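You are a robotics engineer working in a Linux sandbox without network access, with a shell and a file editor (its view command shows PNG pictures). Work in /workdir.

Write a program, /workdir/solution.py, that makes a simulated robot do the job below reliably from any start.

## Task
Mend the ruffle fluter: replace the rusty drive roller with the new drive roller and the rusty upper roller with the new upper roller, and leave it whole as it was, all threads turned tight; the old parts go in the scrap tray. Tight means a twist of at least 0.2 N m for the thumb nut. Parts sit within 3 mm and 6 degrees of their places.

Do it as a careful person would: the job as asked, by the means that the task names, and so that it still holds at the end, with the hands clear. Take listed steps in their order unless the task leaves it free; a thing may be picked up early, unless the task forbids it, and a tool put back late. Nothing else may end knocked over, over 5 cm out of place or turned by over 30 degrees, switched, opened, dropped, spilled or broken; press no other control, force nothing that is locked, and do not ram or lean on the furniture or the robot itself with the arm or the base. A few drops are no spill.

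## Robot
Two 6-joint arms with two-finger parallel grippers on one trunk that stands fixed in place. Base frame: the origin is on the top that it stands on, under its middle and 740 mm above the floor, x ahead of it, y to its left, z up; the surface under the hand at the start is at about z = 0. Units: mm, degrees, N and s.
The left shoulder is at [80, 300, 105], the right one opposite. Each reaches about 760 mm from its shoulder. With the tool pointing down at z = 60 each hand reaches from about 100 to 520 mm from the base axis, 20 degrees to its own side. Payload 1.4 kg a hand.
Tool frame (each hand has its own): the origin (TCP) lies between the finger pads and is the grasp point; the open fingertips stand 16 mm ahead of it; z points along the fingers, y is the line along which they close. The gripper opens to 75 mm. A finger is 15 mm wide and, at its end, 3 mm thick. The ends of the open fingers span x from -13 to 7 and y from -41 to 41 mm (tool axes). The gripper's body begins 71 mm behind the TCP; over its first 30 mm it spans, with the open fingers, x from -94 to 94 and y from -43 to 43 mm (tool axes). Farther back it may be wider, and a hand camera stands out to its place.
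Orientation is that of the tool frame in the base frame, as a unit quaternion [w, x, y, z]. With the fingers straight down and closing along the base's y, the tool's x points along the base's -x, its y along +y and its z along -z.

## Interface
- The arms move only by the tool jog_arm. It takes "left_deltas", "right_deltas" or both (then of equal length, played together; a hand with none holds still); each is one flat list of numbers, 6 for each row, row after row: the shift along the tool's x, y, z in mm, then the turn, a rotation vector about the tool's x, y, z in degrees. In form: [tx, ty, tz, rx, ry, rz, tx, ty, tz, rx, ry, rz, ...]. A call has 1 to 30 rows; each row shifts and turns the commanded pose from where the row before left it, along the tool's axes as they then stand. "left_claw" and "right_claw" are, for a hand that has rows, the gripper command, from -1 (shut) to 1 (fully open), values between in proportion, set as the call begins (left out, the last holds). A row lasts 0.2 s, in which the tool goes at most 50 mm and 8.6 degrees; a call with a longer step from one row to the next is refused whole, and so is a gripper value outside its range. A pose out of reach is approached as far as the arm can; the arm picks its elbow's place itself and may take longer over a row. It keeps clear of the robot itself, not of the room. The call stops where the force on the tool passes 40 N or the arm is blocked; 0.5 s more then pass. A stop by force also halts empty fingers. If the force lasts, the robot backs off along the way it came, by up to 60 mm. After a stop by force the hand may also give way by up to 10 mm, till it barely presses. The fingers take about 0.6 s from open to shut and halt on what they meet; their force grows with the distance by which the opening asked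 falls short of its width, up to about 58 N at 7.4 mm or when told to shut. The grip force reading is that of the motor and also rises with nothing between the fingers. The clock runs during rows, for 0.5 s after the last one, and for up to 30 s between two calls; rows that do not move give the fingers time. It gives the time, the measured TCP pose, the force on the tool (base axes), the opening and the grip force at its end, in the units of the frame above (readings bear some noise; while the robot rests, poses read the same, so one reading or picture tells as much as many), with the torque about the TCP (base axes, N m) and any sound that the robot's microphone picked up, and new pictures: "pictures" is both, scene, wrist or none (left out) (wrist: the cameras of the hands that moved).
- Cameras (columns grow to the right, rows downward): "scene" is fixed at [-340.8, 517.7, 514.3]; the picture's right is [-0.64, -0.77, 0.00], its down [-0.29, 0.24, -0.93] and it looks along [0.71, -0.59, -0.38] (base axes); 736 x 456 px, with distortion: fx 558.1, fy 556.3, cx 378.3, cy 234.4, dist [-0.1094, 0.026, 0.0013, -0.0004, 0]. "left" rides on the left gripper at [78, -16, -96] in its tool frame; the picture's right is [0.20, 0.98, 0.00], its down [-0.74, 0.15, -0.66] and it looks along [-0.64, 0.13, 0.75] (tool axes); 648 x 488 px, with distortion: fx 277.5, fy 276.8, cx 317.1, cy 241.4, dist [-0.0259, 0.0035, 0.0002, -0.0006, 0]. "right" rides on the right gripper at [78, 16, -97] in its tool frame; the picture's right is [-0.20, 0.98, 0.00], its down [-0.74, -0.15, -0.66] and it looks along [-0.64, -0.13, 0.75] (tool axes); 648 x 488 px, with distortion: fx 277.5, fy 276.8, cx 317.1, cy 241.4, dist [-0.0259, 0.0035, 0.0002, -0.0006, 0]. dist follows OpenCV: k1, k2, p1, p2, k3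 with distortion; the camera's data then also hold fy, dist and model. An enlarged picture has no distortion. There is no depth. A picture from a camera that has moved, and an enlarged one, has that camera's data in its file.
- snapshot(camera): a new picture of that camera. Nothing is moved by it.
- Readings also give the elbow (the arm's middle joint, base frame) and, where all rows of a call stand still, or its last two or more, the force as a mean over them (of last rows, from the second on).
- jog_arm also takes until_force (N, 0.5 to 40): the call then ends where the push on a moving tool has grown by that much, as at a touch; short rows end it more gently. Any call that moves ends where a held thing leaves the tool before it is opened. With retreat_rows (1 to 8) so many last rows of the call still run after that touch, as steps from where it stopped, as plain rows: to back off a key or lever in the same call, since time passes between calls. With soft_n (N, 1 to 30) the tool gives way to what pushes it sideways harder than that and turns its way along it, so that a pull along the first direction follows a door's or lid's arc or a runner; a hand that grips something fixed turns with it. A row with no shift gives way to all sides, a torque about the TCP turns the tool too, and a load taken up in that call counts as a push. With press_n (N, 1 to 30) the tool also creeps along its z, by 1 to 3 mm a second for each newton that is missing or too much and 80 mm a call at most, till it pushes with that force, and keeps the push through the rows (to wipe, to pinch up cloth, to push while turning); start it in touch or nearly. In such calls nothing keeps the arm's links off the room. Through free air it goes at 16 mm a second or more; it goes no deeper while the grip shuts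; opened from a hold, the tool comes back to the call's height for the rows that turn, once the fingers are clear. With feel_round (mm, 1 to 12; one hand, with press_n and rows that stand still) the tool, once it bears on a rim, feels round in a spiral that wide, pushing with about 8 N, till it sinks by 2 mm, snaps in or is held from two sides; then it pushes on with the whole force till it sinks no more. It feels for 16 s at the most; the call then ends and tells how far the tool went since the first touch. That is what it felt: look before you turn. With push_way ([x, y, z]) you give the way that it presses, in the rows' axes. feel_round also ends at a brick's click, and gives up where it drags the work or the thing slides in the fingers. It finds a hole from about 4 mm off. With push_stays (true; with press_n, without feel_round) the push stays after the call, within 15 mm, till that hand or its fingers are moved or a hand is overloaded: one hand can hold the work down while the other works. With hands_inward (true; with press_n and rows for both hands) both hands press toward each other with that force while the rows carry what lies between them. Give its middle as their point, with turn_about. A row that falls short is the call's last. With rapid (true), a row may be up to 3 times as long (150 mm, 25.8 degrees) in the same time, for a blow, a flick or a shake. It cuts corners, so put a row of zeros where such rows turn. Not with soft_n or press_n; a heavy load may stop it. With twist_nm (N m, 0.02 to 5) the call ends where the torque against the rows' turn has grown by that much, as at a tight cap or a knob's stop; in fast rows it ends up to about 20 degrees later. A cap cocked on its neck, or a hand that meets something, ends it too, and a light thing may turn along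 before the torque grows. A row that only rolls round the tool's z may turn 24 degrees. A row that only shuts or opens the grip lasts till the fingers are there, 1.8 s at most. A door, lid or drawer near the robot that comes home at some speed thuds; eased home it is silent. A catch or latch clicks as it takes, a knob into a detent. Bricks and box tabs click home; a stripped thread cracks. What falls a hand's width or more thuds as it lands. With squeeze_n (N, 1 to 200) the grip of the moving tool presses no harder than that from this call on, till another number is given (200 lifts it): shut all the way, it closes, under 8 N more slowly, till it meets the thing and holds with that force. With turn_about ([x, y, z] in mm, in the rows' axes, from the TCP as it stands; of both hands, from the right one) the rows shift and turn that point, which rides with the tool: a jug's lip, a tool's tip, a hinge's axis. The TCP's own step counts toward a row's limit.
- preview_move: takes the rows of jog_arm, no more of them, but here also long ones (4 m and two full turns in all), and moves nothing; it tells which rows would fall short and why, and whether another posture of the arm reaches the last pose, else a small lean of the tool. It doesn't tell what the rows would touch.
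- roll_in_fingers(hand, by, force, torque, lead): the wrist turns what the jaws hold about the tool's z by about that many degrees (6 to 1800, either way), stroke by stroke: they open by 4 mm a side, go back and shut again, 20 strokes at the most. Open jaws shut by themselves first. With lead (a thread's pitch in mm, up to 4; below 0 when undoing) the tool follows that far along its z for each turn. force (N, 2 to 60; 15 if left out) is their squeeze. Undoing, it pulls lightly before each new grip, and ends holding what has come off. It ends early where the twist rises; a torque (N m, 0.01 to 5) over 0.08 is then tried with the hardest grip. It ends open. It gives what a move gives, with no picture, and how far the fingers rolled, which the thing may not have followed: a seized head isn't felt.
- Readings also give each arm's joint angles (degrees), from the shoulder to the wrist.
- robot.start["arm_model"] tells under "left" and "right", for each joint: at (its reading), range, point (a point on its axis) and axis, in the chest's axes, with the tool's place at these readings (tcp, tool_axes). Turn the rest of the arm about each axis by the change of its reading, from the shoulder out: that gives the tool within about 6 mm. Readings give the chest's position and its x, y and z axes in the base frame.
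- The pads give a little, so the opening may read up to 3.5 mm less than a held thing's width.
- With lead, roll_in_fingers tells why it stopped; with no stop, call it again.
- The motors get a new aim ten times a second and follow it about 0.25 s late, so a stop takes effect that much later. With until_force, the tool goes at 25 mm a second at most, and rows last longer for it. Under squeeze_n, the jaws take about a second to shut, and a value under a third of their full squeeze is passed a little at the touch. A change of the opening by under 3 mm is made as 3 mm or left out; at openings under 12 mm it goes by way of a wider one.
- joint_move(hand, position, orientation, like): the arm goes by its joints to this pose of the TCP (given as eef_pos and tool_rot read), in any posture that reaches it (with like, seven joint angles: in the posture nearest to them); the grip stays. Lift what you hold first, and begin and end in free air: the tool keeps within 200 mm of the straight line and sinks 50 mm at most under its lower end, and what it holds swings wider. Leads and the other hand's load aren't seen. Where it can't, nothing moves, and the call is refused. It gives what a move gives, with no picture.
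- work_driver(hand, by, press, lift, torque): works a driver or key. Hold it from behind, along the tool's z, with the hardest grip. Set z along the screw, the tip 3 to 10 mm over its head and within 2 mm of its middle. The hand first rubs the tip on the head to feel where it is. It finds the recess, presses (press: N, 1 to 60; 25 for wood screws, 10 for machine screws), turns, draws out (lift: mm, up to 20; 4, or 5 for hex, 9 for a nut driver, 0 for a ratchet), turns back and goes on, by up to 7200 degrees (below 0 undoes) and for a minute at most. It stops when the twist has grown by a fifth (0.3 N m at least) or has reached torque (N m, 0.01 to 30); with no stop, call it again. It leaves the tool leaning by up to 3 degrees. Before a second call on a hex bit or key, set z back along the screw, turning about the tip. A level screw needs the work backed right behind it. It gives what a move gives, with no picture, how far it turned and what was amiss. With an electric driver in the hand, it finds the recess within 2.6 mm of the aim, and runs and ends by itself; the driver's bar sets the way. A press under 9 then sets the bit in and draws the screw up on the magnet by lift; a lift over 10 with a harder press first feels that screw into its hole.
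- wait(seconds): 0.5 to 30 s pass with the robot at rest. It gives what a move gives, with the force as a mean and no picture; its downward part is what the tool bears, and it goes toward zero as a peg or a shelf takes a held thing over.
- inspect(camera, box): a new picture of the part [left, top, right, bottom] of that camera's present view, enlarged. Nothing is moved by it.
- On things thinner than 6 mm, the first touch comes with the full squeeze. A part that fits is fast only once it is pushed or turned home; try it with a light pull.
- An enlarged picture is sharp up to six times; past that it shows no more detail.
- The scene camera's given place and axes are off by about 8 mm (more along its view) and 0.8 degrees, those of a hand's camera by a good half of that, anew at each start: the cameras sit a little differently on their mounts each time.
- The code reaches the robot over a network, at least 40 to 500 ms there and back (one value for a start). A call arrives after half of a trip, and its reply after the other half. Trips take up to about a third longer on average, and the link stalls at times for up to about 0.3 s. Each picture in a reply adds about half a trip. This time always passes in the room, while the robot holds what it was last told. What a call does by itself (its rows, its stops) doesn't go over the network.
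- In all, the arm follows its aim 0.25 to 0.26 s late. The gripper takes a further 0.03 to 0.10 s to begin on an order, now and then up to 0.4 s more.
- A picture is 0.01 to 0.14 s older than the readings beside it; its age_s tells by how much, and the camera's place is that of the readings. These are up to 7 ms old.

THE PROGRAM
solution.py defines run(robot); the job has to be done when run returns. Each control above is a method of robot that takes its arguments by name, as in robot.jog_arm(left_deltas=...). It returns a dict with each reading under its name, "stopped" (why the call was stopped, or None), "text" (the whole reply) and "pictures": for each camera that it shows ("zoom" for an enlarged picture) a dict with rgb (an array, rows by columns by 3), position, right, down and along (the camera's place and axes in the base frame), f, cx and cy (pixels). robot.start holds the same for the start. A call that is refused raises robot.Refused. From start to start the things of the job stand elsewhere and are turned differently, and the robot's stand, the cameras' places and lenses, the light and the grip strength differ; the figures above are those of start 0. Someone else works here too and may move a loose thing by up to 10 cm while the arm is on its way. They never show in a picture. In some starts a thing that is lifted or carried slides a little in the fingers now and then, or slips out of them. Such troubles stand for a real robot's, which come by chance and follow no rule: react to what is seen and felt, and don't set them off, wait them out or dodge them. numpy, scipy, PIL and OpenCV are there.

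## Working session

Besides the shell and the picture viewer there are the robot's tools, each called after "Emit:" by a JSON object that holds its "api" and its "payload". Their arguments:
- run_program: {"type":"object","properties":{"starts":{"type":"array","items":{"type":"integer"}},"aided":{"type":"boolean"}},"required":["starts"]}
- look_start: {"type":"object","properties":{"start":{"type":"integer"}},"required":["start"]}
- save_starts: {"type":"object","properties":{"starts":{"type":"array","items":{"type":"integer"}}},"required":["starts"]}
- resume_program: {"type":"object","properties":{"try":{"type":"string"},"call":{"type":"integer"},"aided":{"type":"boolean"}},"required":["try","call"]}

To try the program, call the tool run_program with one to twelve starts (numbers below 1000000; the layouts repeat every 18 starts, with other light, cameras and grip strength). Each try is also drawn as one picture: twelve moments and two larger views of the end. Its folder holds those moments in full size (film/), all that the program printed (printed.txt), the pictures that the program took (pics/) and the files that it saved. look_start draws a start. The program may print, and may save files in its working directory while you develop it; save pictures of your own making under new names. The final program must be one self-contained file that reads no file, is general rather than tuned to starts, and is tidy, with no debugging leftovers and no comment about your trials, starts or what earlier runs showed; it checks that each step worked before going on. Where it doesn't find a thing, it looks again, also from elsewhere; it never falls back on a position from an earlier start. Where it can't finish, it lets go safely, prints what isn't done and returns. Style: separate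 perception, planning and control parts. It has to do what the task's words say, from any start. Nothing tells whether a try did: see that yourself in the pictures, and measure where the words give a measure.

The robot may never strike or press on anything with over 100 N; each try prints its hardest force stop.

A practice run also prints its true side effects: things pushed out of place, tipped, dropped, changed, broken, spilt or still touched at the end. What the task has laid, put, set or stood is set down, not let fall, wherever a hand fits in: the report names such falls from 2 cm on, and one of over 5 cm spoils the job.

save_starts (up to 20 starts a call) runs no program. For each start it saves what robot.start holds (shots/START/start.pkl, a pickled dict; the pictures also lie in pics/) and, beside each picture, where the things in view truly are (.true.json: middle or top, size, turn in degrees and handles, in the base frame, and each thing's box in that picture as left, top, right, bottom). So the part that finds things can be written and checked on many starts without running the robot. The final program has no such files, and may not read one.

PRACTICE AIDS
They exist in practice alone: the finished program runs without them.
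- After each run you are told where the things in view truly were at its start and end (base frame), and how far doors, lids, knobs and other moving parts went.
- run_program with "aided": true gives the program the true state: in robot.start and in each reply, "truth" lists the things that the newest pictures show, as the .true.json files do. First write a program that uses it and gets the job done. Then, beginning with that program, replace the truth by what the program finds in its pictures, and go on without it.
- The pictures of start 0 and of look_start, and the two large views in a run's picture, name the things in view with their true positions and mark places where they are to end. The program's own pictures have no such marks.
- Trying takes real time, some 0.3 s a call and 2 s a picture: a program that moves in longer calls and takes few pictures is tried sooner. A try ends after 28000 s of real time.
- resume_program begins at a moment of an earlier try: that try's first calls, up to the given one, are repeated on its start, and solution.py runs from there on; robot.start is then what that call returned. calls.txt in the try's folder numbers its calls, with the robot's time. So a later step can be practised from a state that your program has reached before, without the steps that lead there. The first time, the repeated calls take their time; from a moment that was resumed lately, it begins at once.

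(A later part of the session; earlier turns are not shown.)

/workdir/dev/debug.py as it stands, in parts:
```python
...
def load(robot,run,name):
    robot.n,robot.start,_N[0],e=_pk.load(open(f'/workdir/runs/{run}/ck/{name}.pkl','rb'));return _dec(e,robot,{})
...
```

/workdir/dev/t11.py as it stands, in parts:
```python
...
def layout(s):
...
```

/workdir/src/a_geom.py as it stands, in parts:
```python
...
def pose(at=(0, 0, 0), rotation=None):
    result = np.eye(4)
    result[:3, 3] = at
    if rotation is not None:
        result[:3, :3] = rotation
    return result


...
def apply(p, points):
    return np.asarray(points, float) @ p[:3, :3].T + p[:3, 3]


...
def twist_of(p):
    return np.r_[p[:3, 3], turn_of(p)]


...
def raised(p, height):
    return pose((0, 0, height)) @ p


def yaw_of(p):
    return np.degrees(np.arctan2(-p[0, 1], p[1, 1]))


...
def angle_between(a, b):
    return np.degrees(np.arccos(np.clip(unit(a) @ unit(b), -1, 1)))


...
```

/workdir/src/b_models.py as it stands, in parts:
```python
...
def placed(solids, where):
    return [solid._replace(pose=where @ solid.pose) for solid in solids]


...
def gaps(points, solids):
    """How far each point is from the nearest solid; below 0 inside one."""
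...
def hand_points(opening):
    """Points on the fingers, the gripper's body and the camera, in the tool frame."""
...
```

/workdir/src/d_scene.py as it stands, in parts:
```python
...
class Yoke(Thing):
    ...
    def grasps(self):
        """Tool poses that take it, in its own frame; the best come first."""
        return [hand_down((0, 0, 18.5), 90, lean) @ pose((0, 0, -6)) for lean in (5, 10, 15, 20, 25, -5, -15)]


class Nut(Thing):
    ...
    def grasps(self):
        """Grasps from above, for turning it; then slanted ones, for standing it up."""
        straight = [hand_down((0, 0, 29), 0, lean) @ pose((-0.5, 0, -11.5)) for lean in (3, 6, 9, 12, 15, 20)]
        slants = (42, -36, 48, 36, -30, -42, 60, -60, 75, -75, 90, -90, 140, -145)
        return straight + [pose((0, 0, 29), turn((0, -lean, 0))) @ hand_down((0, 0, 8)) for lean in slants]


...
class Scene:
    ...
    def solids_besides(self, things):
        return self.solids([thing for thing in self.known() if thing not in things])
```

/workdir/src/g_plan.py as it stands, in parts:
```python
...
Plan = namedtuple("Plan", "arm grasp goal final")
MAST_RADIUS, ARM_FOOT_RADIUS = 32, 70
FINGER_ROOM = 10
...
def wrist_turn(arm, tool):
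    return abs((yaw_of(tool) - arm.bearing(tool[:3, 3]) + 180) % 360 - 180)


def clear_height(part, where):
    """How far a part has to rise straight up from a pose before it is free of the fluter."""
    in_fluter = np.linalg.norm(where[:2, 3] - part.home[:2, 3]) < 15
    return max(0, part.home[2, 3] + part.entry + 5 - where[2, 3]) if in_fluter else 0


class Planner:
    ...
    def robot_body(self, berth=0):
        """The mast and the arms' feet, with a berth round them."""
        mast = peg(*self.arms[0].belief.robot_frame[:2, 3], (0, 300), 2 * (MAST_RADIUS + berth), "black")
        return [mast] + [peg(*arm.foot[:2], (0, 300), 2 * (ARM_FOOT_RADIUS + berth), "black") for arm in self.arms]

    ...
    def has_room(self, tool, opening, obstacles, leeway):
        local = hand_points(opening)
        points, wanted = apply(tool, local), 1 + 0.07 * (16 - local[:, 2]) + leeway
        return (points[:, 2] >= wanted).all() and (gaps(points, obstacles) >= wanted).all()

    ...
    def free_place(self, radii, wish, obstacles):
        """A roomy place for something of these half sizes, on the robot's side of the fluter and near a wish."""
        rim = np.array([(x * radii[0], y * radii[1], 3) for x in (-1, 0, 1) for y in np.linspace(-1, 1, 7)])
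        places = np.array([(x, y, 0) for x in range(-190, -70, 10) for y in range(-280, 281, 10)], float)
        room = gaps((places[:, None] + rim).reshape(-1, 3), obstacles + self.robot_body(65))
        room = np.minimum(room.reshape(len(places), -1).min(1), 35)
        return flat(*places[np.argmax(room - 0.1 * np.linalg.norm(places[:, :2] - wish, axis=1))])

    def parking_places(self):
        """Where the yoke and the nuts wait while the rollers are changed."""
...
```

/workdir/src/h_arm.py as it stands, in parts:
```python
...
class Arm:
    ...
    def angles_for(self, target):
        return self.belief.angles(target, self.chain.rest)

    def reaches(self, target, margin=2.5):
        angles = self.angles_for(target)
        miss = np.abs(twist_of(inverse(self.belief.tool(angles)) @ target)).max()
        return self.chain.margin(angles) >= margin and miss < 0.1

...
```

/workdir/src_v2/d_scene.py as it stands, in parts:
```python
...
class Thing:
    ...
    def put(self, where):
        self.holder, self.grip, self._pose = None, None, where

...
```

```bash
cd /workdir && cat src/i_job.py src/z_run.py
```

```text
# ================================================================ control: the job

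PITCH, THREAD_LENGTH = 1.0, 6.0
TIGHT_READING = 0.42  # N m: the 0.2 asked for, the wrist's friction and a margin
ATTEMPTS = 8


class Job:
    def __init__(self, robot):
        self.scene = Scene()
        self.arms = [Arm(robot, hand, self.scene) for hand in ("left", "right")]
        self.planner = Planner(self.scene, self.arms)
        self.busy, self.parking = None, {}

    def steps(self):
        """What is to be done, in order. Each step starts from how things stand, so it can be tried again."""
        scene = self.scene
        return [("find the fluter", self.find_fluter),
                ("find the new rollers and the tray", self.survey),
                *[(f"take off the {part.name}", partial(self.take_off, part)) for part in (*scene.nuts, scene.yoke)],
                *[(f"scrap the {part.name}", partial(self.scrap, part))
                  for part in (scene.rusty_upper, scene.rusty_drive)],
                *[(f"fit the {part.name}", partial(self.fit, part))
                  for part in (scene.new_drive, scene.new_upper, scene.yoke)],
                *[(f"screw on the {nut.name}", partial(self.screw_on, nut)) for nut in scene.nuts],
                ("check the work", self.check)]

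    def insist(self, step):
        """Tries a step till it works, freeing the hand after each failure."""
        for attempt in range(ATTEMPTS):
            try:
                if attempt:
                    self.free_hand()
                return step()
            except Trouble:
                if attempt == ATTEMPTS - 1:
                    raise

    def free_hand(self):
        """Leaves the working hand empty, open and clear; what it still holds is set down."""
        arm = self.busy
        if arm is None:
            return
        arm.relax()
        for part in [thing for thing in self.scene.things if thing.holder]:
            if arm.holds(part.width):
                self.lift(arm, part)
                self.set_down(arm, part, self.refuge(arm, part))
            else:
                part.lose()
        if arm.opening < EMPTY_OPENING:
            arm.rise(20)
        arm.grip(max(arm.opening, 45))
        arm.rise(np.clip(CRUISE_HEIGHT - arm.tool[2, 3], 0, 60))

    # ---- sharing the bench

    def withdraw(self, arm):
        arm.travel(arm.leaned(arm.belief.robot_frame @ hand_down((270, 400 * arm.side, CRUISE_HEIGHT))))

    def use(self, arm):
        """One arm works at a time; the other waits at its side."""
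        if self.busy not in (None, arm):
            self.withdraw(self.busy)
        self.busy = arm

    def leave(self):
        self.free_hand()
        self.use(None)

    # ---- finding things

    def find_fluter(self):
        for arm in self.arms:
            arm.belief = Belief(arm.chain, np.eye(4))
            calibrated = arm.eye.calibrate()
            self.withdraw(arm)
            if not calibrated and not arm.eye.calibrate():
                raise Trouble(f"the {arm.hand} camera does not show its fingers")
        for arm in self.arms:
            self.use(arm)
            for x, y, toward in ((290, 20, -45), (250, 100, -20), (250, -60, -70), (330, 60, -70)):
                arm.travel(arm.leaned(hand_down((x, y * arm.side, 200), 0, 15, toward * arm.side)))
                if arm.eye.find_fluter():
                    break
            else:
                raise Trouble("the fluter is not to be seen")
            for yaw in (-10, -80):
                arm.travel(arm.leaned(hand_down((0, 30 * arm.side, 185), yaw * arm.side)))
                arm.eye.anchor()

    def survey(self):
        self.search(self.scene.tray, (0, -280))
        self.search(self.scene.cradle, (0, 280)).eye.sort_out_cradle()
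        self.parking = self.planner.parking_places()

    def search(self, thing, near):
        """Looks for a thing from one place after another, round a bench point. Returns the arm that saw it."""
        for arm, tool in self.planner.lookouts(near):
            self.use(arm)
            arm.grip(FULL_OPENING)
            arm.travel(tool)
            if arm.eye.sight(thing):
                return arm
        raise Trouble(f"the {thing.name} is not to be seen")

    def locate(self, thing):
        """Finds a thing again if it has been lost, and first whatever it lay in."""
        if thing.dropped_at is not None:
            stand = self.scene.stand_of(thing)
            if stand:
                self.search(stand, stand.centre)
            self.search(thing, apply(thing.dropped_at, thing.middle))

    def expect(self, arm, thing, *looseness, **options):
        """Makes sure by a look that a thing is where it is believed to be."""
        if not arm.eye.spot(thing, *looseness, **options):
            thing.lose()
            raise Trouble(f"the {thing.name} is not where it was")

    # ---- handling

    def check_held(self, arm, part):
        if not arm.holds(part.width):
            raise Trouble(f"the {part.name} is not in the hand")

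    def gauge(self, arm, part):
        self.check_held(arm, part)
        if not arm.eye.gauge(part):
            raise Trouble(f"the {part.name} is not to be seen in the hand")

    def reach_for(self, part, goals):
        """Brings the open fingers round a part. Returns the plan for taking it toward one of the goals."""
        plan = self.planner.transfer(part, goals)
        arm, mounted = plan.arm, part in self.scene.fluter()
        self.use(arm)
        arm.grip(part.width + 2 * FINGER_ROOM)
        arm.travel(arm.leaned(raised(part.pose @ plan.grasp, max(45, 20 + clear_height(part, part.pose)))))
        for looseness in ((5, 3), (2, 1)):
            if mounted:
                arm.eye.anchor()
            self.expect(arm, part, *((0.7, 0.3) if mounted else looseness))
            arm.settle(part.pose @ plan.grasp, 1.5, 1 if looseness[0] > 2 else 4)
        return plan

    def lift(self, arm, part):
        arm.move(raised(arm.tool, max(clear_height(part, part.pose) + 3, 15)), 8)
        self.check_held(arm, part)

    def pick(self, part, goals):
        """Ends holding a part with a grip that suits one of the goals. Returns the plan for getting there."""
        for _ in range(4):
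            self.locate(part)
            plan = self.reach_for(part, goals)
            arm = plan.arm
            if isinstance(part, Nut) and part in self.scene.fluter():
                self.unscrew(arm, part, plan.grasp)
            else:
                arm.grip(0)
                part.holder, part.grip = arm, inverse(arm.tool) @ part.pose
                self.check_held(arm, part)
            self.lift(arm, part)
            if plan.final:
                return plan
            self.set_down(arm, part, plan.goal)
        raise Trouble(f"the {part.name} cannot be gripped as it has to be")

    def hover(self, arm, part, where):
        """Carries a held part to a pose in free air, and sees how it lies in the hand there."""
        arm.travel(arm.leaned(where @ inverse(part.grip)))
        self.gauge(arm, part)

    def let_go(self, arm, part, where):
        arm.relax()
        part.put(where)
        part.askew = False
        arm.grip(part.width + 2 * FINGER_ROOM - 2)
        arm.rise(max(45, 20 + clear_height(part, where)))

    def set_down(self, arm, part, goal):
        """Lowers a held part till its support stops it, and lets go."""
        self.hover(arm, part, raised(goal, 25))
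        for depth in (7, 13, 19):
            arm.move(raised(goal, -depth) @ inverse(part.grip), 5, touching=True)
            if part.pose[2, 3] > goal[2, 3] - depth + 4:
                break
        self.check_held(arm, part)
        if part.pose[2, 3] > goal[2, 3] + 10:
            arm.balks.append(goal @ inverse(part.grip))
            raise Trouble(f"the {part.name} does not get down")
        self.let_go(arm, part, goal)
        self.expect(arm, part, 5, 3)

    def refuge(self, arm, part):
        """Where a held part can be set down as it lies in the hand."""
        goal = self.planner.reachable_with(arm, part, self.planner.resting_places(part))
        if goal is None:
            raise Trouble(f"there is no place to set the {part.name} down")
        return goal

    def seat(self, arm, part, goal, tolerance):
        """Brings a held part over its place in the fluter and eases it in."""
        above = raised(goal, clear_height(part, goal))
        self.hover(arm, part, raised(above, 22))
        for _ in range(6):
            arm.move(raised(above, 2) @ inverse(part.grip))
            arm.eye.anchor()
            self.gauge(arm, part)
            arm.settle(above @ inverse(part.grip), 0.8)
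            top = part.pose[2, 3] - goal[2, 3]
            while top > tolerance:
                depth = max(top - 11, -5)
                arm.move(raised(goal, depth) @ inverse(part.grip), 3.5, touching=True)
                top, before = part.pose[2, 3] - goal[2, 3], top
                if top > before - 2 or top > depth + 6:
                    break
            self.check_held(arm, part)
            if top <= tolerance and part.is_at(goal, 6, 8):
                return
        raise Trouble(f"the {part.name} does not go into its place")

    # ---- thumb nuts

    def swing(self, arm, nut, tool, start, end, rise, pace=15, **options):
        """Swings the tool about the nut's stud from one angle to another, so many degrees in a row."""
        angles = np.linspace(start, end, int(abs(end - start) / pace) + 2)[1:]
        return arm.sweep([turned_about(nut.home[:2, 3], tool, angle, rise) for angle in angles], rapid=True, **options)

    def regrip(self, arm, nut, tool, start, end, look):
        """Lets go of a nut on its stud and swings back for another stroke; tool is the grasp at its seat."""
        arm.grip(nut.width + 2 * FINGER_ROOM - 1)
        self.swing(arm, nut, tool, start, end, nut.pose[2, 3] - PLATE_TOP)
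        if look:
            arm.eye.anchor()
            self.expect(arm, nut, 0.2, 0.1, 0.5)
        arm.settle(turned_about(nut.home[:2, 3], tool, end, nut.pose[2, 3] - PLATE_TOP), 1.5 if look else 3, 2)
        arm.grip(0)
        self.check_held(arm, nut)

    def pulls_off(self, arm):
        """Tries a gripped nut with a pull, and tells whether it came along."""
        before = arm.tool
        arm.move(raised(before, 15), 8, touching=True)
        if arm.tool[2, 3] - before[2, 3] > 6:
            return True
        arm.relax()
        return False

    def unscrew(self, arm, nut, grasp):
        """Turns the nut between the open fingers till a pull lifts it off its stud. Ends holding it."""
        tool = pose(nut.home[:3, 3], nut.pose[:3, :3]) @ grasp
        low, high = stroke_limits(arm, nut.home[:2, 3], tool)
        arm.grip(0)
        start = 0
        for stroke in range(40):
            height = min(THREAD_LENGTH, nut.pose[2, 3] - PLATE_TOP + PITCH * (high - start) / 360)
            self.swing(arm, nut, tool, start, high, height + 2, touching=True)
            self.check_held(arm, nut)
            nut.put(pose(nut.home[:3, 3] + (0, 0, height), nut.pose[:3, :3]))
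            if height > THREAD_LENGTH - 1.2 * PITCH and self.pulls_off(arm):
                nut.holder, nut.grip = arm, inverse(grasp)
                return self.check_held(arm, nut)
            start = low
            self.regrip(arm, nut, tool, high, low, stroke % 4 == 0)
        raise Trouble(f"the {nut.name} does not come off")

    def tighten(self, arm, nut):
        """Turns a gripped nut on by small steps. Tells whether the twist shows that it is tight."""
        for _ in range(16):
            arm.nudge(turned_about(nut.home[:2, 3], np.eye(4), -2))
            if arm.steady_twist() >= TIGHT_READING:
                return True
        return False

    def screw_down(self, arm, nut, grasp):
        """Runs a gripped nut down its stud till the twist rises, then tightens it with a fresh grip."""
        seated = nut.home @ flat(0, 0, 0, yaw_of(nut.pose))
        held, tool = seated @ inverse(nut.pose) @ arm.tool, seated @ grasp
        nut.put(raised(seated, np.clip(nut.pose[2, 3] - PLATE_TOP, 0, THREAD_LENGTH)))
        low, high = stroke_limits(arm, nut.home[:2, 3], tool)
        start = 0
        for stroke in range(40):
            height = nut.pose[2, 3] - PLATE_TOP
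            press = 4 if height > THREAD_LENGTH - PITCH else 1
            stopped = self.swing(arm, nut, tool if stroke else held, start, low, height - press,
                                 8 if height < PITCH else 15, touching=True, twist_nm=0.2)
            end = (yaw_of(arm.tool) - yaw_of(tool) + 180) % 360 - 180
            nut.put(raised(nut.pose, -min(height, PITCH * (start - end) / 360)))
            start = high / 2 if stopped else high
            self.regrip(arm, nut, tool, end, start, stopped or stroke % 4 == 2)
            if stopped and self.tighten(arm, nut):
                return self.let_go(arm, nut, nut.pose)
        raise Trouble(f"the {nut.name} does not get tight")

    # ---- steps

    def take_off(self, part):
        self.locate(part)
        if not part.is_at(self.parking[part], 30, 15):
            plan = self.pick(part, [self.parking[part]])
            self.set_down(plan.arm, part, plan.goal)

    def in_tray(self, roller):
        tray = self.scene.tray
        return all(tray.covers(corner) and corner[2] < 60 for corner in roller.corners(-10))

    def scrap(self, roller):
        tray = self.scene.tray
        self.locate(tray)
        self.locate(roller)
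        if not self.in_tray(roller):
            plan = self.pick(roller, self.planner.tray_places(roller))
            self.hover(plan.arm, roller, raised(plan.goal, 120))
            self.expect(plan.arm, tray, 5, 2, good=0.7)
            goal = self.planner.reachable_with(plan.arm, roller, self.planner.tray_places(roller))
            self.set_down(plan.arm, roller, plan.goal if goal is None else goal)

    def check_seat(self, arm, part):
        arm.eye.anchor()
        self.expect(arm, part, 1, 0.5, 1.0, 0.7)
        if not part.is_at(part.home, 2.5, 2.5):
            part.askew = True
            raise Trouble(f"the {part.name} does not sit in its place")

    def fit(self, part):
        self.locate(part)
        if not part.is_at(part.home, 2.5, 2.5):
            plan = self.pick(part, [part.home])
            self.seat(plan.arm, part, plan.goal, 2.0)
            self.let_go(plan.arm, part, plan.goal)
            self.check_seat(plan.arm, part)

    def screw_on(self, nut):
        self.locate(nut)
        if nut in self.scene.fluter():
            plan = self.reach_for(nut, [nut.home])
            plan.arm.grip(0)
        else:
            plan = self.pick(nut, [nut.home])
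            self.seat(plan.arm, nut, raised(plan.goal, THREAD_LENGTH), 2.5)
        self.screw_down(plan.arm, nut, plan.grasp)
        self.check_seat(plan.arm, nut)

    def check(self):
        """A last look at the tray, in case its load has been moved."""
        for roller in (self.scene.rusty_upper, self.scene.rusty_drive):
            roller.lose()
            self.scrap(roller)
        self.leave()


def run(robot):
    job = Job(robot)
    steps = job.steps()
    for index, (_, step) in enumerate(steps):
        try:
            job.insist(step)
        except (Trouble, robot.Refused) as trouble:
            print(f"Stopped: {trouble}. Not done: " + "; ".join(name for name, _ in steps[index:]) + ".")
            with suppress(Trouble, robot.Refused):
                job.insist(job.leave)
            return
    print("The fluter is mended and the rusty rollers are in the scrap tray.")
```

```bash
cd /workdir && cat dev/debug.py dev/job.py dev/lib.py dev/t11.py dev/lg.sh dev/tr.py dev/mont.py
```

```text
# ---- development hooks
import pickle as _pk, os as _os, time as _time
_LOG=open('log.txt','w')
np.set_printoptions(suppress=True,linewidth=200,precision=2)
class Spy:
    def __init__(s,robot): s._r=robot;s.start=robot.start;s.Refused=robot.Refused;s.n=0;s.last=robot.start
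    def __getattr__(s,name):
        f=getattr(s._r,name)
        def call(**kw):
            o=f(**kw);s.n+=1;_rec(s.n,name,kw,o)
            if 'truth' in o: s.truth=o['truth']
            if name not in('snapshot','inspect'):
                s.last=o;h='left' if 'left_deltas' in kw or kw.get('hand')=='left' else 'right'
                extra=[l for l in o['text'].split('\n') if not l.startswith(('left_','right_','chest','time_s')) and 'joints allow' not in l]
                k={a:(b if 'deltas' not in a else (len(b)//6,np.reshape(b,(-1,6)).sum(0).round(1).tolist())) for a,b in kw.items()}
                log(f"  #{s.n} t{o.get('time_s')} {name} {k} -> p{o.get(h+'_eef_pos')} F{o.get(h+'_contact_force')} M{o.get(h+'_ft_torque')} op{o.get(h+'_opening')} g{o.get(h+'_gripper_force')} {o['stopped'] or ''} {' | '.join(extra)}")
            else: s.pic=next(iter(o['pictures'].values()))
            return o
        return call
def _rec(n,name,kw,o):
    _os.makedirs('rec',exist_ok=True);o=dict(o)
    if o.get('pictures'): o['pictures']={k:{**p,'rgb':cv2.imencode('.jpg',np.asarray(p['rgb']),[1,97,cv2.IMWRITE_JPEG_SAMPLING_FACTOR,cv2.IMWRITE_JPEG_SAMPLING_FACTOR_444])[1]} for k,p in o['pictures'].items()}
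    _pk.dump((name,kw,o),open(f'rec/{n:04d}.pkl','wb'))
def _enc(o,seen):
    if isinstance(o,Spy): return ('@robot',)
    if isinstance(o,tuple) and hasattr(o,'_fields'): return ('@nt',type(o).__name__,[_enc(x,seen) for x in o])
    if isinstance(o,(list,tuple)): return ('@seq',type(o).__name__,[_enc(x,seen) for x in o])
    if isinstance(o,dict): return ('@dict',[(k,_enc(v,seen)) for k,v in o.items()])
    if type(o).__module__==Spy.__module__ and hasattr(o,'__dict__'):
        if id(o) in seen: return ('@ref',id(o))
        seen.add(id(o));return ('@obj',id(o),type(o).__name__,[(k,_enc(v,seen)) for k,v in o.__dict__.items()])
    return ('@raw',o)
def _dec(e,robot,seen):
    k=e[0]
    if k=='@robot': return robot
    if k=='@nt': return globals()[e[1]](*[_dec(x,robot,seen) for x in e[2]])
    if k=='@seq': return {'list':list,'tuple':tuple}[e[1]](_dec(x,robot,seen) for x in e[2])
    if k=='@dict': return {a:_dec(v,robot,seen) for a,v in e[1]}
    if k=='@ref': return seen[e[1]]
    if k=='@obj':
        o=seen[e[1]]=object.__new__(globals()[e[2]])
        for a,v in e[3]: o.__dict__[a]=_dec(v,robot,seen)
        return o
    return e[1]
def save(robot,name,state):
    _os.makedirs('ck',exist_ok=True);log(f'CHECKPOINT {name} call {robot.n}')
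    _pk.dump((robot.n,robot.start,_N[0],_enc(state,set())),open(f'ck/{name}.pkl','wb'))
def load(robot,run,name):
    robot.n,robot.start,_N[0],e=_pk.load(open(f'/workdir/runs/{run}/ck/{name}.pkl','rb'));return _dec(e,robot,{})
def log(*a): print(*a,file=_LOG,flush=True)
_match=match;_edges_of=edges_of;_N=[0]
def edges_of(view,solids,others=()):
    f=_edges_of(view,solids,others);f.args=([tuple(s) for s in solids],[tuple(s) for s in others]);return f
def match(view,edges_at,prior,cov):
    t=_time.time();m=_match(view,edges_at,prior,cov);_N[0]+=1;_os.makedirs('fits',exist_ok=True)
    log(f'  fit{_N[0]} score {m.score:.2f} n{m.count} f{view.focal:.0f} d{twist_of(inverse(prior)@m.pose).round(1)} sd{np.sqrt(np.diag(m.covariance)).round(1)} {_time.time()-t:.1f}s')
    im=((view.rgb/255.)**.7*255).astype(np.uint8)
    for p in edges_at(m.pose).pixels: cv2.circle(im,tuple((p*8).astype(int)),8,(0,255,255),-1,cv2.LINE_AA,3)
    cv2.imwrite(f'fits/{_N[0]:03d}.jpg',im[...,::-1])
    if hasattr(edges_at,'args'):
        _pk.dump(dict(png=cv2.imencode('.png',view.rgb)[1],free=cv2.imencode('.png',view.free)[1],f=view.focal,c=view.centre,args=edges_at.args,prior=prior,cov=cov,found=tuple(m)),open(f'fits/{_N[0]:03d}.pkl','wb'))
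    return m

# ---- development runner
_DEPTH=[0]
def _short(a):
    if isinstance(a,(Arm,)): return a.hand
    if isinstance(a,Thing): return a.name
    if isinstance(a,np.ndarray): return str(twist_of(a).round(1).tolist()) if a.shape==(4,4) else str(a.round(1).tolist())
    if isinstance(a,float): return f'{a:.1f}'
    if isinstance(a,(View,)): return 'view'
    if isinstance(a,tuple): return '('+','.join(_short(x) for x in a)+')'
    return str(a)
_ORG=[None]
def _truth(job,th):
    r=job.arms[0].robot;T=getattr(r,'truth',None)
    if not T or th.pose is None: return ''
    if _ORG[0] is None: _ORG[0]=_origin(job)
    key={'yoke':'fluter yoke','cradle':'roller cradle'}.get(th.name,'thumb nut' if 'nut' in th.name else th.name)
    c=apply(th.pose,(th.low+th.high)/2)+_ORG[0]
    c=[(np.linalg.norm(c-t['centre']),(c-t['centre']).round(1).tolist(),t['tilt']) for t in T if t['name']==key and 'centre' in t]
    return f' err{min(c)[1]} tilt{min(c)[2]}' if c else ' (no truth)'
def _origin(job):
    o=inverse(job.arms[0].belief.robot_frame)[:3,3];return np.array([260 if o[0]<285 else 310,50*round(o[1]/50),0])
def _wrap(name):
    f=getattr(Job,name)
    def g(self,*a,**k):
        quiet=name in('anchor','spot','gauge','check_held','swing','use','sight')
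        if not quiet: log('>'*(_DEPTH[0]+1),name,*map(_short,a))
        _DEPTH[0]+=1
        try: o=f(self,*a,**k)
        except Trouble as e:
            log('!!',name,e);raise
        finally: _DEPTH[0]-=1
        th=[x for x in a if isinstance(x,Thing)]
        if name in('spot','gauge','sight','seat') and th: log('  =',name,th[0].name,_short(o),_short(th[0].pose),_truth(self,th[0]),('grip '+_short(th[0].grip)) if th[0].holder else '')
        return o
    setattr(Job,name,g)
for _n,_f in list(Job.__dict__.items()):
    if callable(_f) and not _n.startswith('_') and _n!='steps': _wrap(_n)
_steps=Job.steps
def run_dev(robot,resume=None,until=99):
    robot=Spy(robot);first=0;job=None
    if resume: job,first=load(robot,*resume)
    init=Job.__init__
    def steps(self):
        def mk(i,step):
            def go():
                if i<first or i>until: return
                save(robot,str(i),(self,i));step()
            return go
        return [(n,mk(i,s)) for i,(n,s) in enumerate(_steps(self))]
    Job.steps=steps
    if job is not None:
        def init(self,r): self.__dict__=job.__dict__
        Job.__init__=init
    _run(robot)
_run=run
def run(robot): run_dev(robot,RESUME,UNTIL)
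import glob,pickle,sys
sys.path.insert(0,'/workdir/dev')
for _f in sorted(glob.glob('/workdir/src/[a-y]_*.py')): exec(compile(open(_f).read(),_f,'exec'))
np.set_printoptions(suppress=True,linewidth=200,precision=2)
from mont import mont
def overlay(view,edges,k=1,col=(0,255,255),im=None,gamma=1):
    if im is None: im=cv2.resize(((view.rgb/255.)**gamma*255).astype(np.uint8),None,fx=k,fy=k,interpolation=cv2.INTER_CUBIC)
    for p in edges.pixels: cv2.circle(im,tuple(((p+.5)*k*8-4).astype(int)),8,col,-1,cv2.LINE_AA,3)
    return im
def reading(r,h):
    w,x,y,z=r[h+'_tool_rot'];return pose(r[h+'_eef_pos'],Rotation.from_quat([x,y,z,w]).as_matrix())
def calib(pic,r,h):
    v=View(pic);nom=inverse(camera_pose(pic))@reading(r,h);op=r[h+'_opening']
    A=adjoint(inverse(nom));m=match(v,lambda T:finger_edges(v,T,op),nom,A@spread(4,4,4,.3,.3,.3)@A.T)
    return v,nom,m
def recs(run):
    return {int(f[-8:-4]):pickle.load(open(f,'rb')) for f in sorted(glob.glob(f'/workdir/runs/{run}/rec/*.pkl'))}
def pic_of(o):
    p=dict(next(iter(o['pictures'].values())));p['rgb']=cv2.imdecode(p['rgb'],1);return p
def view_of(rgb,f,c,free=None):
    v=object.__new__(View);v.rgb=rgb;v.focal=f;v.centre=c;v.size=np.array(rgb.shape[1::-1]);v.free=np.ones(rgb.shape[:2],np.uint8) if free is None else free;v._blurred={};return v
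def wire(v,solids,im=None,col=(255,255,0),k=1):
    if im is None: im=cv2.resize(v.rgb,None,fx=k,fy=k,interpolation=cv2.INTER_CUBIC)
    P=np.vstack([outline(s,1.5)[:,0] for s in solids]);P=P[v.shows(P)];d,_=cast(solids,P);P=P[d>1-.6/P[:,2]]
    for p in v.project(P): cv2.circle(im,tuple(((p+.5)*k*8-4).astype(int)),6,col,-1,cv2.LINE_AA,3)
    return im
def load_fit(run,n):
    d=pickle.load(open(f'/workdir/runs/{run}/fits/{n:03d}.pkl','rb'))
    v=view_of(cv2.imdecode(d['png'],1),d['f'],d['c'],cv2.imdecode(d['free'],0))
    return v,[Solid(*s) for s in d['args'][0]],[Solid(*s) for s in d['args'][1]],d['prior'],d['cov'],Match(*d['found'])
from lib import *
import time,json
class R: start=pickle.load(open('/workdir/shots/0/start.pkl','rb'))
def layout(s):
    T={}
    for f in glob.glob(f'/workdir/shots/{s}/**/*.true.json',recursive=True):
        for t in (lambda d:d if isinstance(d,list) else d['things'])(json.load(open(f))):
            if 'centre' in t:T[t['name']]=t
    o=np.array(T['fluter yoke']['centre'])*(1,1,0);J=Job(R);S=J.scene
    for A in J.arms: A.belief=Belief(A.chain,flat(*o))
    c=T['roller cradle'];S.cradle.put(flat(*(c['centre']-o)[:2],0,c['yaw']+90));S.tray.put(flat(0,-290))
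    S.new_drive.put(S.cradle.pose@flat(-40,0,35));S.new_upper.put(S.cradle.pose@flat(40,0,35))
    return J,S,o
if __name__=='__main__':
  for s in range(18):
    J,S,o=layout(s);P=J.planner;out=[];t=time.time();park=P.parking_places()
    def do(th,g):
        for lee in (0,-4,-10):
            p=P._route(th,g,lee)
            if p: break
        else: out.append('FAIL');th.put(g[0]);return
        th.put(p.goal);out.append(f"{p.arm.hand[0]}{angle_between(p.grasp[:3,2],-np.eye(3)[2]):.0f}"+(f'L{lee}' if lee else '')+('' if p.final else 'VIA')+(str((g[0][:2,3]+o[:2]).astype(int).tolist()) if g[0][2,3]==0 else ''))
    for th in(*S.nuts,S.yoke): do(th,[park[th]])
    for th in(S.rusty_upper,S.rusty_drive): do(th,P.tray_places(th))
    for th in(S.new_drive,S.new_upper,S.yoke,*S.nuts): do(th,[th.home])
    print(s,o[:2],*out,round(time.time()-t,1))
#!/bin/bash
sed -e "s/'\(left\|right\)_deltas'://; s/jog_arm //; s/\(_claw': -\?[01]\.[0-9]\?[0-9]\?\)[0-9]*/\1/; s/np.float64//g; s/array//g; s/(1, \[0.0, 0.0, 0.0, 0.0, 0.0, 0.0\])//" "$@" | cut -c1-${W:-220}
import pickle,sys,glob
run,name,a,b=sys.argv[1],sys.argv[2],int(sys.argv[3]),int(sys.argv[4])
for n in range(a,b+1):
    try: f,kw,o=pickle.load(open(f'/workdir/runs/{run}/rec/{n:04d}.pkl','rb'))
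    except FileNotFoundError: continue
    if f!='jog_arm': continue
    h='left' if 'left_deltas' in kw else 'right'
    print(n,len(kw[h+'_deltas'])//6,kw.get(h+'_claw',''),o[h+'_eef_pos'],o[h+'_joint angles'][-1],o[h+'_opening'],[{k:v for k,v in t.items() if k not in('name','size','box','boxes','handles')} for t in o.get('truth',[]) if name in t['name']][:int(sys.argv[5]) if len(sys.argv)>5 else 1])
import sys,glob
from PIL import Image,ImageDraw
def mont(fs,out,cols=2,w=648,h=488):
    W=Image.new('RGB',(w*cols,h*((len(fs)+cols-1)//cols)))
    for i,f in enumerate(fs):
        im=(Image.open(f) if isinstance(f,str) else Image.fromarray(f)).convert('RGB').resize((w,h),Image.LANCZOS)
        ImageDraw.Draw(im).text((3,3),f.split('/')[-1] if isinstance(f,str) else str(i),fill=(255,255,0))
        W.paste(im,((i%cols)*w,(i//cols)*h))
    W.save(out)
if __name__=='__main__':
    c=int(sys.argv[1]); w=int(sys.argv[2]); mont(sys.argv[3:],'/workdir/pics/m.png',c,w,w*488//648)
```

```bash
cd /workdir/dev && cat > t16.py <<'EOF'
from t11 import *
for s in (5,7,9):
    J,S,o=layout(s);P=J.planner;park=P.parking_places()
    for th in (*S.nuts,S.yoke): th.put(park[th])
    S.rusty_drive.put(None);S.rusty_upper.put(None)
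    part=S.new_drive
    print(s,o,twist_of(S.cradle.pose).round(0),part.pose[:3,3]+o)
    for arm in J.arms[:1]:
      for g in part.grasps()[:10]:
        out=[]
        for where in (part.pose,part.home):
            tool=where@g
            obstacles = P.robot_body() + S.solids_besides([part])
            out.append((round(wrist_turn(arm,tool)),arm.angles_for(tool).round(0).tolist(),bool(arm.reaches(tool)),bool(arm.reaches(raised(tool, max(15, clear_height(part, where))))),bool(P.has_room(tool,48,obstacles+placed(part.solids,where),0))))
        print(arm.hand,round(yaw_of(g)),round(angle_between(g[:3,2],-np.eye(3)[2])),out)
print(arm.chain.low,arm.chain.high)
EOF
python3 t16.py
```

```text
5 [260. -50.   0.] [-10. 301.   0.   0.   0.  35.] [217.23 228.06  35.  ]
left 90 10 [(150, [22.0, -20.0, 139.0, 69.0, 95.0, 148.0], False, False, False), (150, [59.0, 30.0, 81.0, 78.0, 95.0, 150.0], False, False, True)]
left -90 10 [(31, [27.0, -20.0, 139.0, 52.0, 85.0, -28.0], True, True, False), (30, [61.0, 30.0, 81.0, 60.0, 85.0, -28.0], True, True, True)]
left 90 14 [(150, [24.0, -16.0, 137.0, 71.0, 97.0, 150.0], False, False, True), (150, [60.0, 34.0, 75.0, 83.0, 97.0, 151.0], False, False, True)]
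left -90 14 [(31, [25.0, -24.0, 142.0, 50.0, 83.0, -30.0], True, True, False), (30, [60.0, 27.0, 86.0, 55.0, 83.0, -29.0], True, True, True)]
left 90 18 [(150, [26.0, -12.0, 134.0, 74.0, 99.0, 153.0], False, False, True), (150, [61.0, 38.0, 69.0, 89.0, 99.0, 152.0], False, False, False)]
left -90 18 [(31, [23.0, -28.0, 144.0, 48.0, 80.0, -31.0], True, True, False), (30, [59.0, 23.0, 91.0, 50.0, 81.0, -29.0], True, True, False)]
left 90 22 [(150, [28.0, -8.0, 132.0, 76.0, 100.0, 155.0], False, False, True), (150, [62.0, 42.0, 63.0, 95.0, 100.0, 154.0], False, False, True)]
left -90 22 [(31, [20.0, -32.0, 146.0, 47.0, 78.0, -33.0], True, True, False), (30, [59.0, 20.0, 96.0, 45.0, 79.0, -30.0], True, True, True)]
left 90 3 [(150, [18.0, -27.0, 144.0, 65.0, 92.0, 143.0], False, False, False), (150, [58.0, 24.0, 90.0, 68.0, 92.0, 148.0], False, False, False)]
left -90 3 [(30, [30.0, -13.0, 135.0, 55.0, 89.0, -25.0], True, True, False), (30, [63.0, 37.0, 71.0, 70.0, 89.0, -27.0], True, True, False)]
7 [260.   0.   0.] [ -8. 300.   0.   0.   0.  35.] [219.23 277.06  35.  ]
left 90 10 [(133, [4.0, -23.0, 141.0, 68.0, 98.0, 130.0], False, False, False), (146, [55.0, 21.0, 95.0, 73.0, 96.0, 146.0], False, False, True)]
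left -90 10 [(47, [11.0, -23.0, 141.0, 55.0, 83.0, -43.0], True, True, False), (34, [57.0, 21.0, 94.0, 56.0, 85.0, -32.0], True, True, True)]
left 90 14 [(134, [8.0, -20.0, 139.0, 70.0, 100.0, 134.0], False, False, False), (146, [56.0, 24.0, 90.0, 78.0, 98.0, 147.0], False, False, True)]
left -90 14 [(47, [8.0, -26.0, 143.0, 54.0, 80.0, -46.0], True, True, False), (34, [56.0, 18.0, 99.0, 52.0, 82.0, -33.0], True, True, True)]
left 90 18 [(134, [11.0, -17.0, 137.0, 72.0, 102.0, 137.0], False, False, False), (146, [57.0, 27.0, 86.0, 83.0, 100.0, 149.0], False, False, False)]
left -90 18 [(47, [5.0, -29.0, 145.0, 53.0, 76.0, -49.0], True, True, False), (34, [55.0, 15.0, 103.0, 48.0, 80.0, -33.0], True, True, False)]
left 90 22 [(134, [14.0, -13.0, 135.0, 75.0, 104.0, 141.0], False, False, True), (147, [58.0, 31.0, 81.0, 87.0, 101.0, 150.0], False, False, True)]
left -90 22 [(47, [1.0, -32.0, 146.0, 52.0, 72.0, -52.0], True, True, False), (34, [54.0, 12.0, 107.0, 43.0, 77.0, -34.0], True, True, True)]
left 90 3 [(133, [-2.0, -28.0, 144.0, 65.0, 93.0, 123.0], False, False, False), (146, [53.0, 15.0, 102.0, 65.0, 92.0, 143.0], False, False, False)]
left -90 3 [(47, [16.0, -17.0, 138.0, 57.0, 88.0, -39.0], True, True, False), (34, [59.0, 26.0, 87.0, 64.0, 88.0, -31.0], True, True, False)]
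9 [310.   0.   0.] [-73. 226.   0.   0.   0.  24.] [200.46 209.73  35.  ]
left 90 10 [(147, [30.0, -22.0, 140.0, 69.0, 96.0, 144.0], False, False, False), (140, [49.0, 27.0, 85.0, 75.0, 97.0, 139.0], False, False, True)]
left -90 10 [(33, [35.0, -21.0, 140.0, 53.0, 85.0, -31.0], True, True, False), (40, [51.0, 27.0, 85.0, 60.0, 84.0, -38.0], True, True, True)]
left 90 14 [(147, [33.0, -18.0, 138.0, 72.0, 98.0, 147.0], False, False, False), (140, [50.0, 30.0, 80.0, 80.0, 99.0, 141.0], False, False, True)]
left -90 14 [(34, [33.0, -25.0, 142.0, 51.0, 82.0, -32.0], True, True, False), (40, [50.0, 24.0, 89.0, 56.0, 81.0, -39.0], True, True, True)]
left 90 18 [(147, [35.0, -14.0, 136.0, 74.0, 99.0, 150.0], False, False, True), (140, [51.0, 34.0, 76.0, 85.0, 101.0, 143.0], False, False, False)]
left -90 18 [(34, [30.0, -29.0, 145.0, 50.0, 80.0, -34.0], True, True, False), (40, [49.0, 21.0, 94.0, 51.0, 78.0, -39.0], True, True, False)]
left 90 22 [(147, [37.0, -10.0, 133.0, 76.0, 101.0, 153.0], False, False, True), (140, [52.0, 37.0, 70.0, 90.0, 103.0, 144.0], False, False, True)]
left -90 22 [(34, [28.0, -33.0, 147.0, 48.0, 77.0, -36.0], True, True, False), (40, [48.0, 19.0, 98.0, 47.0, 75.0, -40.0], True, True, True)]
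left 90 3 [(147, [25.0, -28.0, 144.0, 66.0, 92.0, 139.0], False, False, False), (140, [47.0, 22.0, 93.0, 67.0, 92.0, 137.0], False, False, False)]
left -90 3 [(33, [38.0, -15.0, 136.0, 56.0, 89.0, -28.0], True, True, False), (40, [53.0, 33.0, 77.0, 68.0, 88.0, -37.0], True, True, False)]
[-148.  -88.    2.  -88.    2. -118.] [173. 118. 175.  88. 178. 118.]
```

```bash
cd /workdir && sed -i 's/MAST_RADIUS, ARM_FOOT_RADIUS = 32, 70/MAST_RADIUS, ARM_FOOT_RADIUS = 30, 60/; s/obstacles + self.robot_body(65))/obstacles + self.robot_body(75))/' src/g_plan.py && cd dev && python3 t11.py; python3 - <<'EOF'
import json,glob
for s in (0,3,10,16,7):
    T={}
    for f in glob.glob(f'/workdir/shots/{s}/**/*.true.json',recursive=True):
        d=json.load(open(f))
        for t in d if isinstance(d,list) else d['things']:
            T[t['name']]=t
    print(s,{k:(t.get('centre',t.get('top')),t.get('size'),t.get('yaw')) for k,t in T.items() if 'roller' not in k and 'nut' not in k})
EOF
```

```text
0 [ 310. -100.] r3[140, -60] r3[210, -190] r5[190, -50] r10 r10 l14 l14 r5 r3 r3 0.8
1 [310. -50.] l6[190, 110] r3[200, -170] r5[190, -30] r10 r10 l10 l10 r5 l6 r3 0.8
2 [ 310. -100.] l9[190, 90] r3[210, -190] r5[190, -50] r10 r10 l14 l14 r5 l9 r3 1.1
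3 [310. -50.] l6[120, 120] r3[200, -170] r5[190, -30] r10 r10 l10 l10 r5 l6 r3 0.8
4 [310.  50.] l3[200, 170] r9[150, -120] l5[190, 20] r10 r10 l10 l10 l5 l3 r9 1.0
5 [260. -50.] l3[140, 120] r3[170, -160] r5[160, -30] r10 r10 l10VIA l10 r5L-10 l3 r3 2.9
6 [310.   0.] l3[190, 140] r3[160, -140] l5[190, 0] r10 r10 l10 l10 l5 l3 r3 0.5
7 [260.   0.] l3[160, 140] r3[120, -130] l5[160, 0] r10 r10 l10 l10 l5 l3 r3 0.5
8 [310.   0.] l3[190, 140] r3[160, -140] l5[190, 0] r10 r10 l10 l10 l5 l3 r3 0.4
9 [310.   0.] l3[140, 130] r3[160, -150] l5[190, -20] r10 r10 r22 l10 l5 l3 r3 0.7
10 [260.  50.] l3[160, 150] r3[100, -120] l5[160, 20] r10 r10 l10 l10 l5 l3 r3 0.5
11 [310.   0.] l3[190, 140] r3[160, -140] l5[190, 0] r10 r10 l10 l10 l5 l3 r3 0.5
12 [260.  50.] l3[160, 150] r3[100, -120] l5[160, 20] r10 r10 l10 l10 l5 l3 r3 0.5
13 [310.   0.] l3[190, 140] r3[160, -140] l5[190, 0] r10 r10 l10 l10 l5 l3 r3 0.5
14 [310.   0.] l3[170, 130] r3[160, -140] l5[190, 0] r10 r10 l10 l10 l5 l3 r3 0.5
15 [310.  50.] l3[190, 160] r9[150, -120] l5[190, 20] r10 r10 l10 l10 l5 l3 r9 0.9
16 [ 260. -100.] l6[140, 90] r3[90, -120] r5[160, -50] r10 r10 l10 l10 r5 l6 r3 0.7
17 [310.   0.] l3[190, 140] r3[160, -140] l5[190, 0] r10 r10 l10 l10 l5 l3 r3 0.5
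0 {'fluter yoke': ([310.0, -100.0, 101.0], [170.0, 60.0, 24.0], -90.0), 'scrap tray': ([310.0, -390.0, 15.0], [250.0, 220.0, 30.0], -90.0), 'fabric remnant': ([345.0, -710.0, 15.0], [220.0, 240.0, 30.0], -93.0), 'leaflet': ([579.0, -70.0, 133.0], [420.0, 193.0, 265.0], -83.0), 'notions box': ([80.0, 572.0, 60.0], [170.0, 115.0, 120.0], 0.0)}
3 {'fluter yoke': ([310.0, -50.0, 101.0], [170.0, 60.0, 24.0], -90.0), 'scrap tray': ([310.0, -340.0, 15.0], [250.0, 220.0, 30.0], -90.0), 'leaflet': ([507.0, 78.0, 133.0], [420.0, 193.0, 265.0], -89.0), 'fabric remnant': ([625.0, -660.0, 15.0], [220.0, 240.0, 30.0], -87.0)}
10 {'fluter yoke': ([260.0, 50.0, 101.0], [170.0, 60.0, 24.0], -90.0), 'scrap tray': ([260.0, -240.0, 15.0], [250.0, 220.0, 30.0], -90.0), 'leaflet': ([551.0, 125.0, 133.0], [420.0, 193.0, 265.0], -95.0), 'fabric remnant': ([575.0, 660.0, 15.0], [220.0, 240.0, 30.0], -91.0)}
16 {'fluter yoke': ([260.0, -100.0, 101.0], [170.0, 60.0, 24.0], -90.0), 'scrap tray': ([260.0, -390.0, 15.0], [250.0, 220.0, 30.0], -90.0), 'fabric remnant': ([295.0, -710.0, 15.0], [220.0, 240.0, 30.0], -93.0), 'leaflet': ([538.0, 2.0, 133.0], [420.0, 193.0, 265.0], -87.0)}
7 {'fluter yoke': ([260.0, 0.0, 101.0], [170.0, 60.0, 24.0], -90.0), 'scrap tray': ([260.0, -290.0, 15.0], [250.0, 220.0, 30.0], -90.0), 'leaflet': ([539.0, 108.0, 133.0], [420.0, 193.0, 265.0], -91.0), 'fabric remnant': ([575.0, 610.0, 15.0], [220.0, 240.0, 30.0], -91.0)}
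```

```bash
cd /workdir/dev && cat > t16.py <<'EOF'
from t11 import *
for s in (5,7,9):
    J,S,o=layout(s);P=J.planner;park=P.parking_places()
    for th in (*S.nuts,S.yoke): th.put(park[th])
    S.rusty_drive.put(None);S.rusty_upper.put(None)
    part=S.new_drive
    arm=J.arms[0]
    for g in part.grasps():
        if yaw_of(g)>0: continue
        out=[]
        for where in (part.pose,part.home):
            tool=where@g;L=hand_points(48);p=apply(tool,L);w=1 + 0.07 * (16 - L[:, 2])
            out+= [round((gaps(p,P.robot_body())).min()), round((gaps(p,S.solids_besides([part]))-w).min(),1)]
        print(s,g[:3,3].round(),round(angle_between(g[:3,2],-np.eye(3)[2])),out)
EOF
python3 t16.py; ls /workdir/runs | tail -8; cat /workdir/dev/x4.py; head -c 2500 /workdir/runs/021*/printed.txt
```

```text
5 [-0.  1.  6.] 10 [0, np.float64(14.9), 163, np.float64(5.7)]
5 [-0.  1.  6.] 14 [-4, np.float64(14.6), 168, np.float64(0.8)]
5 [-0.  2.  6.] 18 [-7, np.float64(14.3), 172, np.float64(-1.3)]
5 [-0.  2.  6.] 22 [-9, np.float64(14.1), 177, np.float64(0.6)]
5 [-0.  0.  6.] 3 [8, np.float64(15.6), 156, np.float64(-2.2)]
5 [ -0. -19.   6.] 10 [14, np.float64(14.9), 148, np.float64(-1.7)]
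5 [ -0. -19.   6.] 14 [9, np.float64(14.6), 153, np.float64(-1.5)]
5 [ -0. -18.   6.] 18 [4, np.float64(14.3), 157, np.float64(-2.0)]
5 [ -0. -18.   6.] 22 [1, np.float64(14.1), 162, np.float64(-0.9)]
5 [ -0. -20.   6.] 3 [24, np.float64(15.6), 142, np.float64(-4.5)]
5 [-0. 21.  6.] 10 [-10, np.float64(14.9), 176, np.float64(8.3)]
5 [-0. 21.  6.] 14 [-12, np.float64(14.6), 176, np.float64(4.7)]
5 [-0. 22.  6.] 18 [-12, np.float64(14.3), 176, np.float64(2.4)]
5 [-0. 22.  6.] 22 [-13, np.float64(14.1), 176, np.float64(2.8)]
5 [-0. 20.  6.] 3 [-4, np.float64(15.6), 171, np.float64(9.6)]
7 [-0.  1.  6.] 10 [17, np.float64(14.9), 176, np.float64(5.7)]
7 [-0.  1.  6.] 14 [17, np.float64(14.6), 176, np.float64(0.8)]
7 [-0.  2.  6.] 18 [17, np.float64(14.3), 176, np.float64(-1.3)]
7 [-0.  2.  6.] 22 [17, np.float64(14.1), 173, np.float64(0.6)]
7 [-0.  0.  6.] 3 [18, np.float64(15.6), 176, np.float64(-2.2)]
7 [ -0. -19.   6.] 10 [19, np.float64(14.9), 176, np.float64(-1.7)]
7 [ -0. -19.   6.] 14 [18, np.float64(14.6), 176, np.float64(-1.5)]
7 [ -0. -18.   6.] 18 [17, np.float64(14.3), 176, np.float64(-2.0)]
7 [ -0. -18.   6.] 22 [17, np.float64(14.1), 176, np.float64(-0.9)]
7 [ -0. -20.   6.] 3 [23, np.float64(15.6), 176, np.float64(-4.5)]
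7 [-0. 21.  6.] 10 [17, np.float64(14.9), 171, np.float64(8.3)]
7 [-0. 21.  6.] 14 [17, np.float64(14.6), 167, np.float64(4.7)]
7 [-0. 22.  6.] 18 [17, np.float64(14.3), 162, np.float64(2.4)]
7 [-0. 22.  6.] 22 [17, np.float64(14.1), 159, np.float64(2.8)]
7 [-0. 20.  6.] 3 [18, np.float64(15.6), 176, np.float64(9.6)]
9 [-0.  1.  6.] 10 [-2, np.float64(14.9), 221, np.float64(5.7)]
9 [-0.  1.  6.] 14 [-5, np.float64(14.6), 217, np.float64(0.8)]
9 [-0.  2.  6.] 18 [-7, np.float64(14.3), 213, np.float64(-1.3)]
9 [-0.  2.  6.] 22 [-8, np.float64(14.1), 210, np.float64(0.6)]
9 [-0.  0.  6.] 3 [5, np.float64(15.6), 226, np.float64(-2.2)]
9 [ -0. -19.   6.] 10 [9, np.float64(14.9), 219, np.float64(-1.7)]
9 [ -0. -19.   6.] 14 [5, np.float64(14.6), 223, np.float64(-1.5)]
9 [ -0. -18.   6.] 18 [2, np.float64(14.3), 226, np.float64(-2.0)]
9 [ -0. -18.   6.] 22 [-1, np.float64(14.1), 223, np.float64(-0.9)]
9 [ -0. -20.   6.] 3 [19, np.float64(15.6), 213, np.float64(-4.5)]
9 [-0. 21.  6.] 10 [-8, np.float64(14.9), 208, np.float64(8.3)]
9 [-0. 21.  6.] 14 [-9, np.float64(14.6), 204, np.float64(4.7)]
9 [-0. 22.  6.] 18 [-8, np.float64(14.3), 201, np.float64(2.4)]
9 [-0. 22.  6.] 22 [-8, np.float64(14.1), 197, np.float64(2.8)]
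9 [-0. 20.  6.] 3 [-5, np.float64(15.6), 216, np.float64(9.6)]
018_start0
018_start4
018_start5
018_start6
019_start4
019_start5
020_start4
021_start6
def run(robot):
    R=Spy(robot);job=Job(R);L,A=job.arms
    for a in job.arms: job.withdraw(a)
    A.travel(A.leaned(hand_down((280,-130,180),30,8)))
    here=A.chain.forward(A.command)[0];out=[]
    import re
    def sweep(tag,p0,p1,rot):
        poses=[pose(np.r_[p0[:2],150],rot(p0)),pose(p0,rot(p0))]+[pose(p0+(p1-p0)*k/28,rot(p0+(p1-p0)*k/28)) for k in range(1,29)]
        rows=[twist_of(inverse(a)@b) for a,b in zip([here,*poses],poses)]
        try: o=robot.preview_move(right_deltas=[float(v) for r in rows for v in r])
        except robot.Refused as e: log(tag,'refused',e);return
        out.append((tag,poses,o['text']));log(tag,o['text'][:600].replace('\n',' | '))
    for z in (25,60):
      for lean,tw in ((0,0),(30,90),(30,-90),(30,180),(30,0)):
        for rel in (-100,-50,0,50,100):
            if lean and (z==60 or abs(rel)==50): continue
            rot=lambda p:hand_down(p,A.bearing(p)+rel,lean,A.bearing(p)+tw)[:3,:3]
            for az in (20,70):
                d=np.array([np.cos(np.radians(az)),np.sin(np.radians(az)),0]);f=np.array([60,-300,z])
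                sweep(('foot',z,lean,tw,rel,az),f+270*d,f+60*d,rot)
            for az in (-45,0,40):
                d=np.array([np.cos(np.radians(az)),np.sin(np.radians(az)),0]);f=np.array([0,0,z])
                sweep(('mast',z,lean,tw,rel,az),f+240*d,f+30*d,rot)
    _pk.dump(out,open('prev.pkl','wb'))
```

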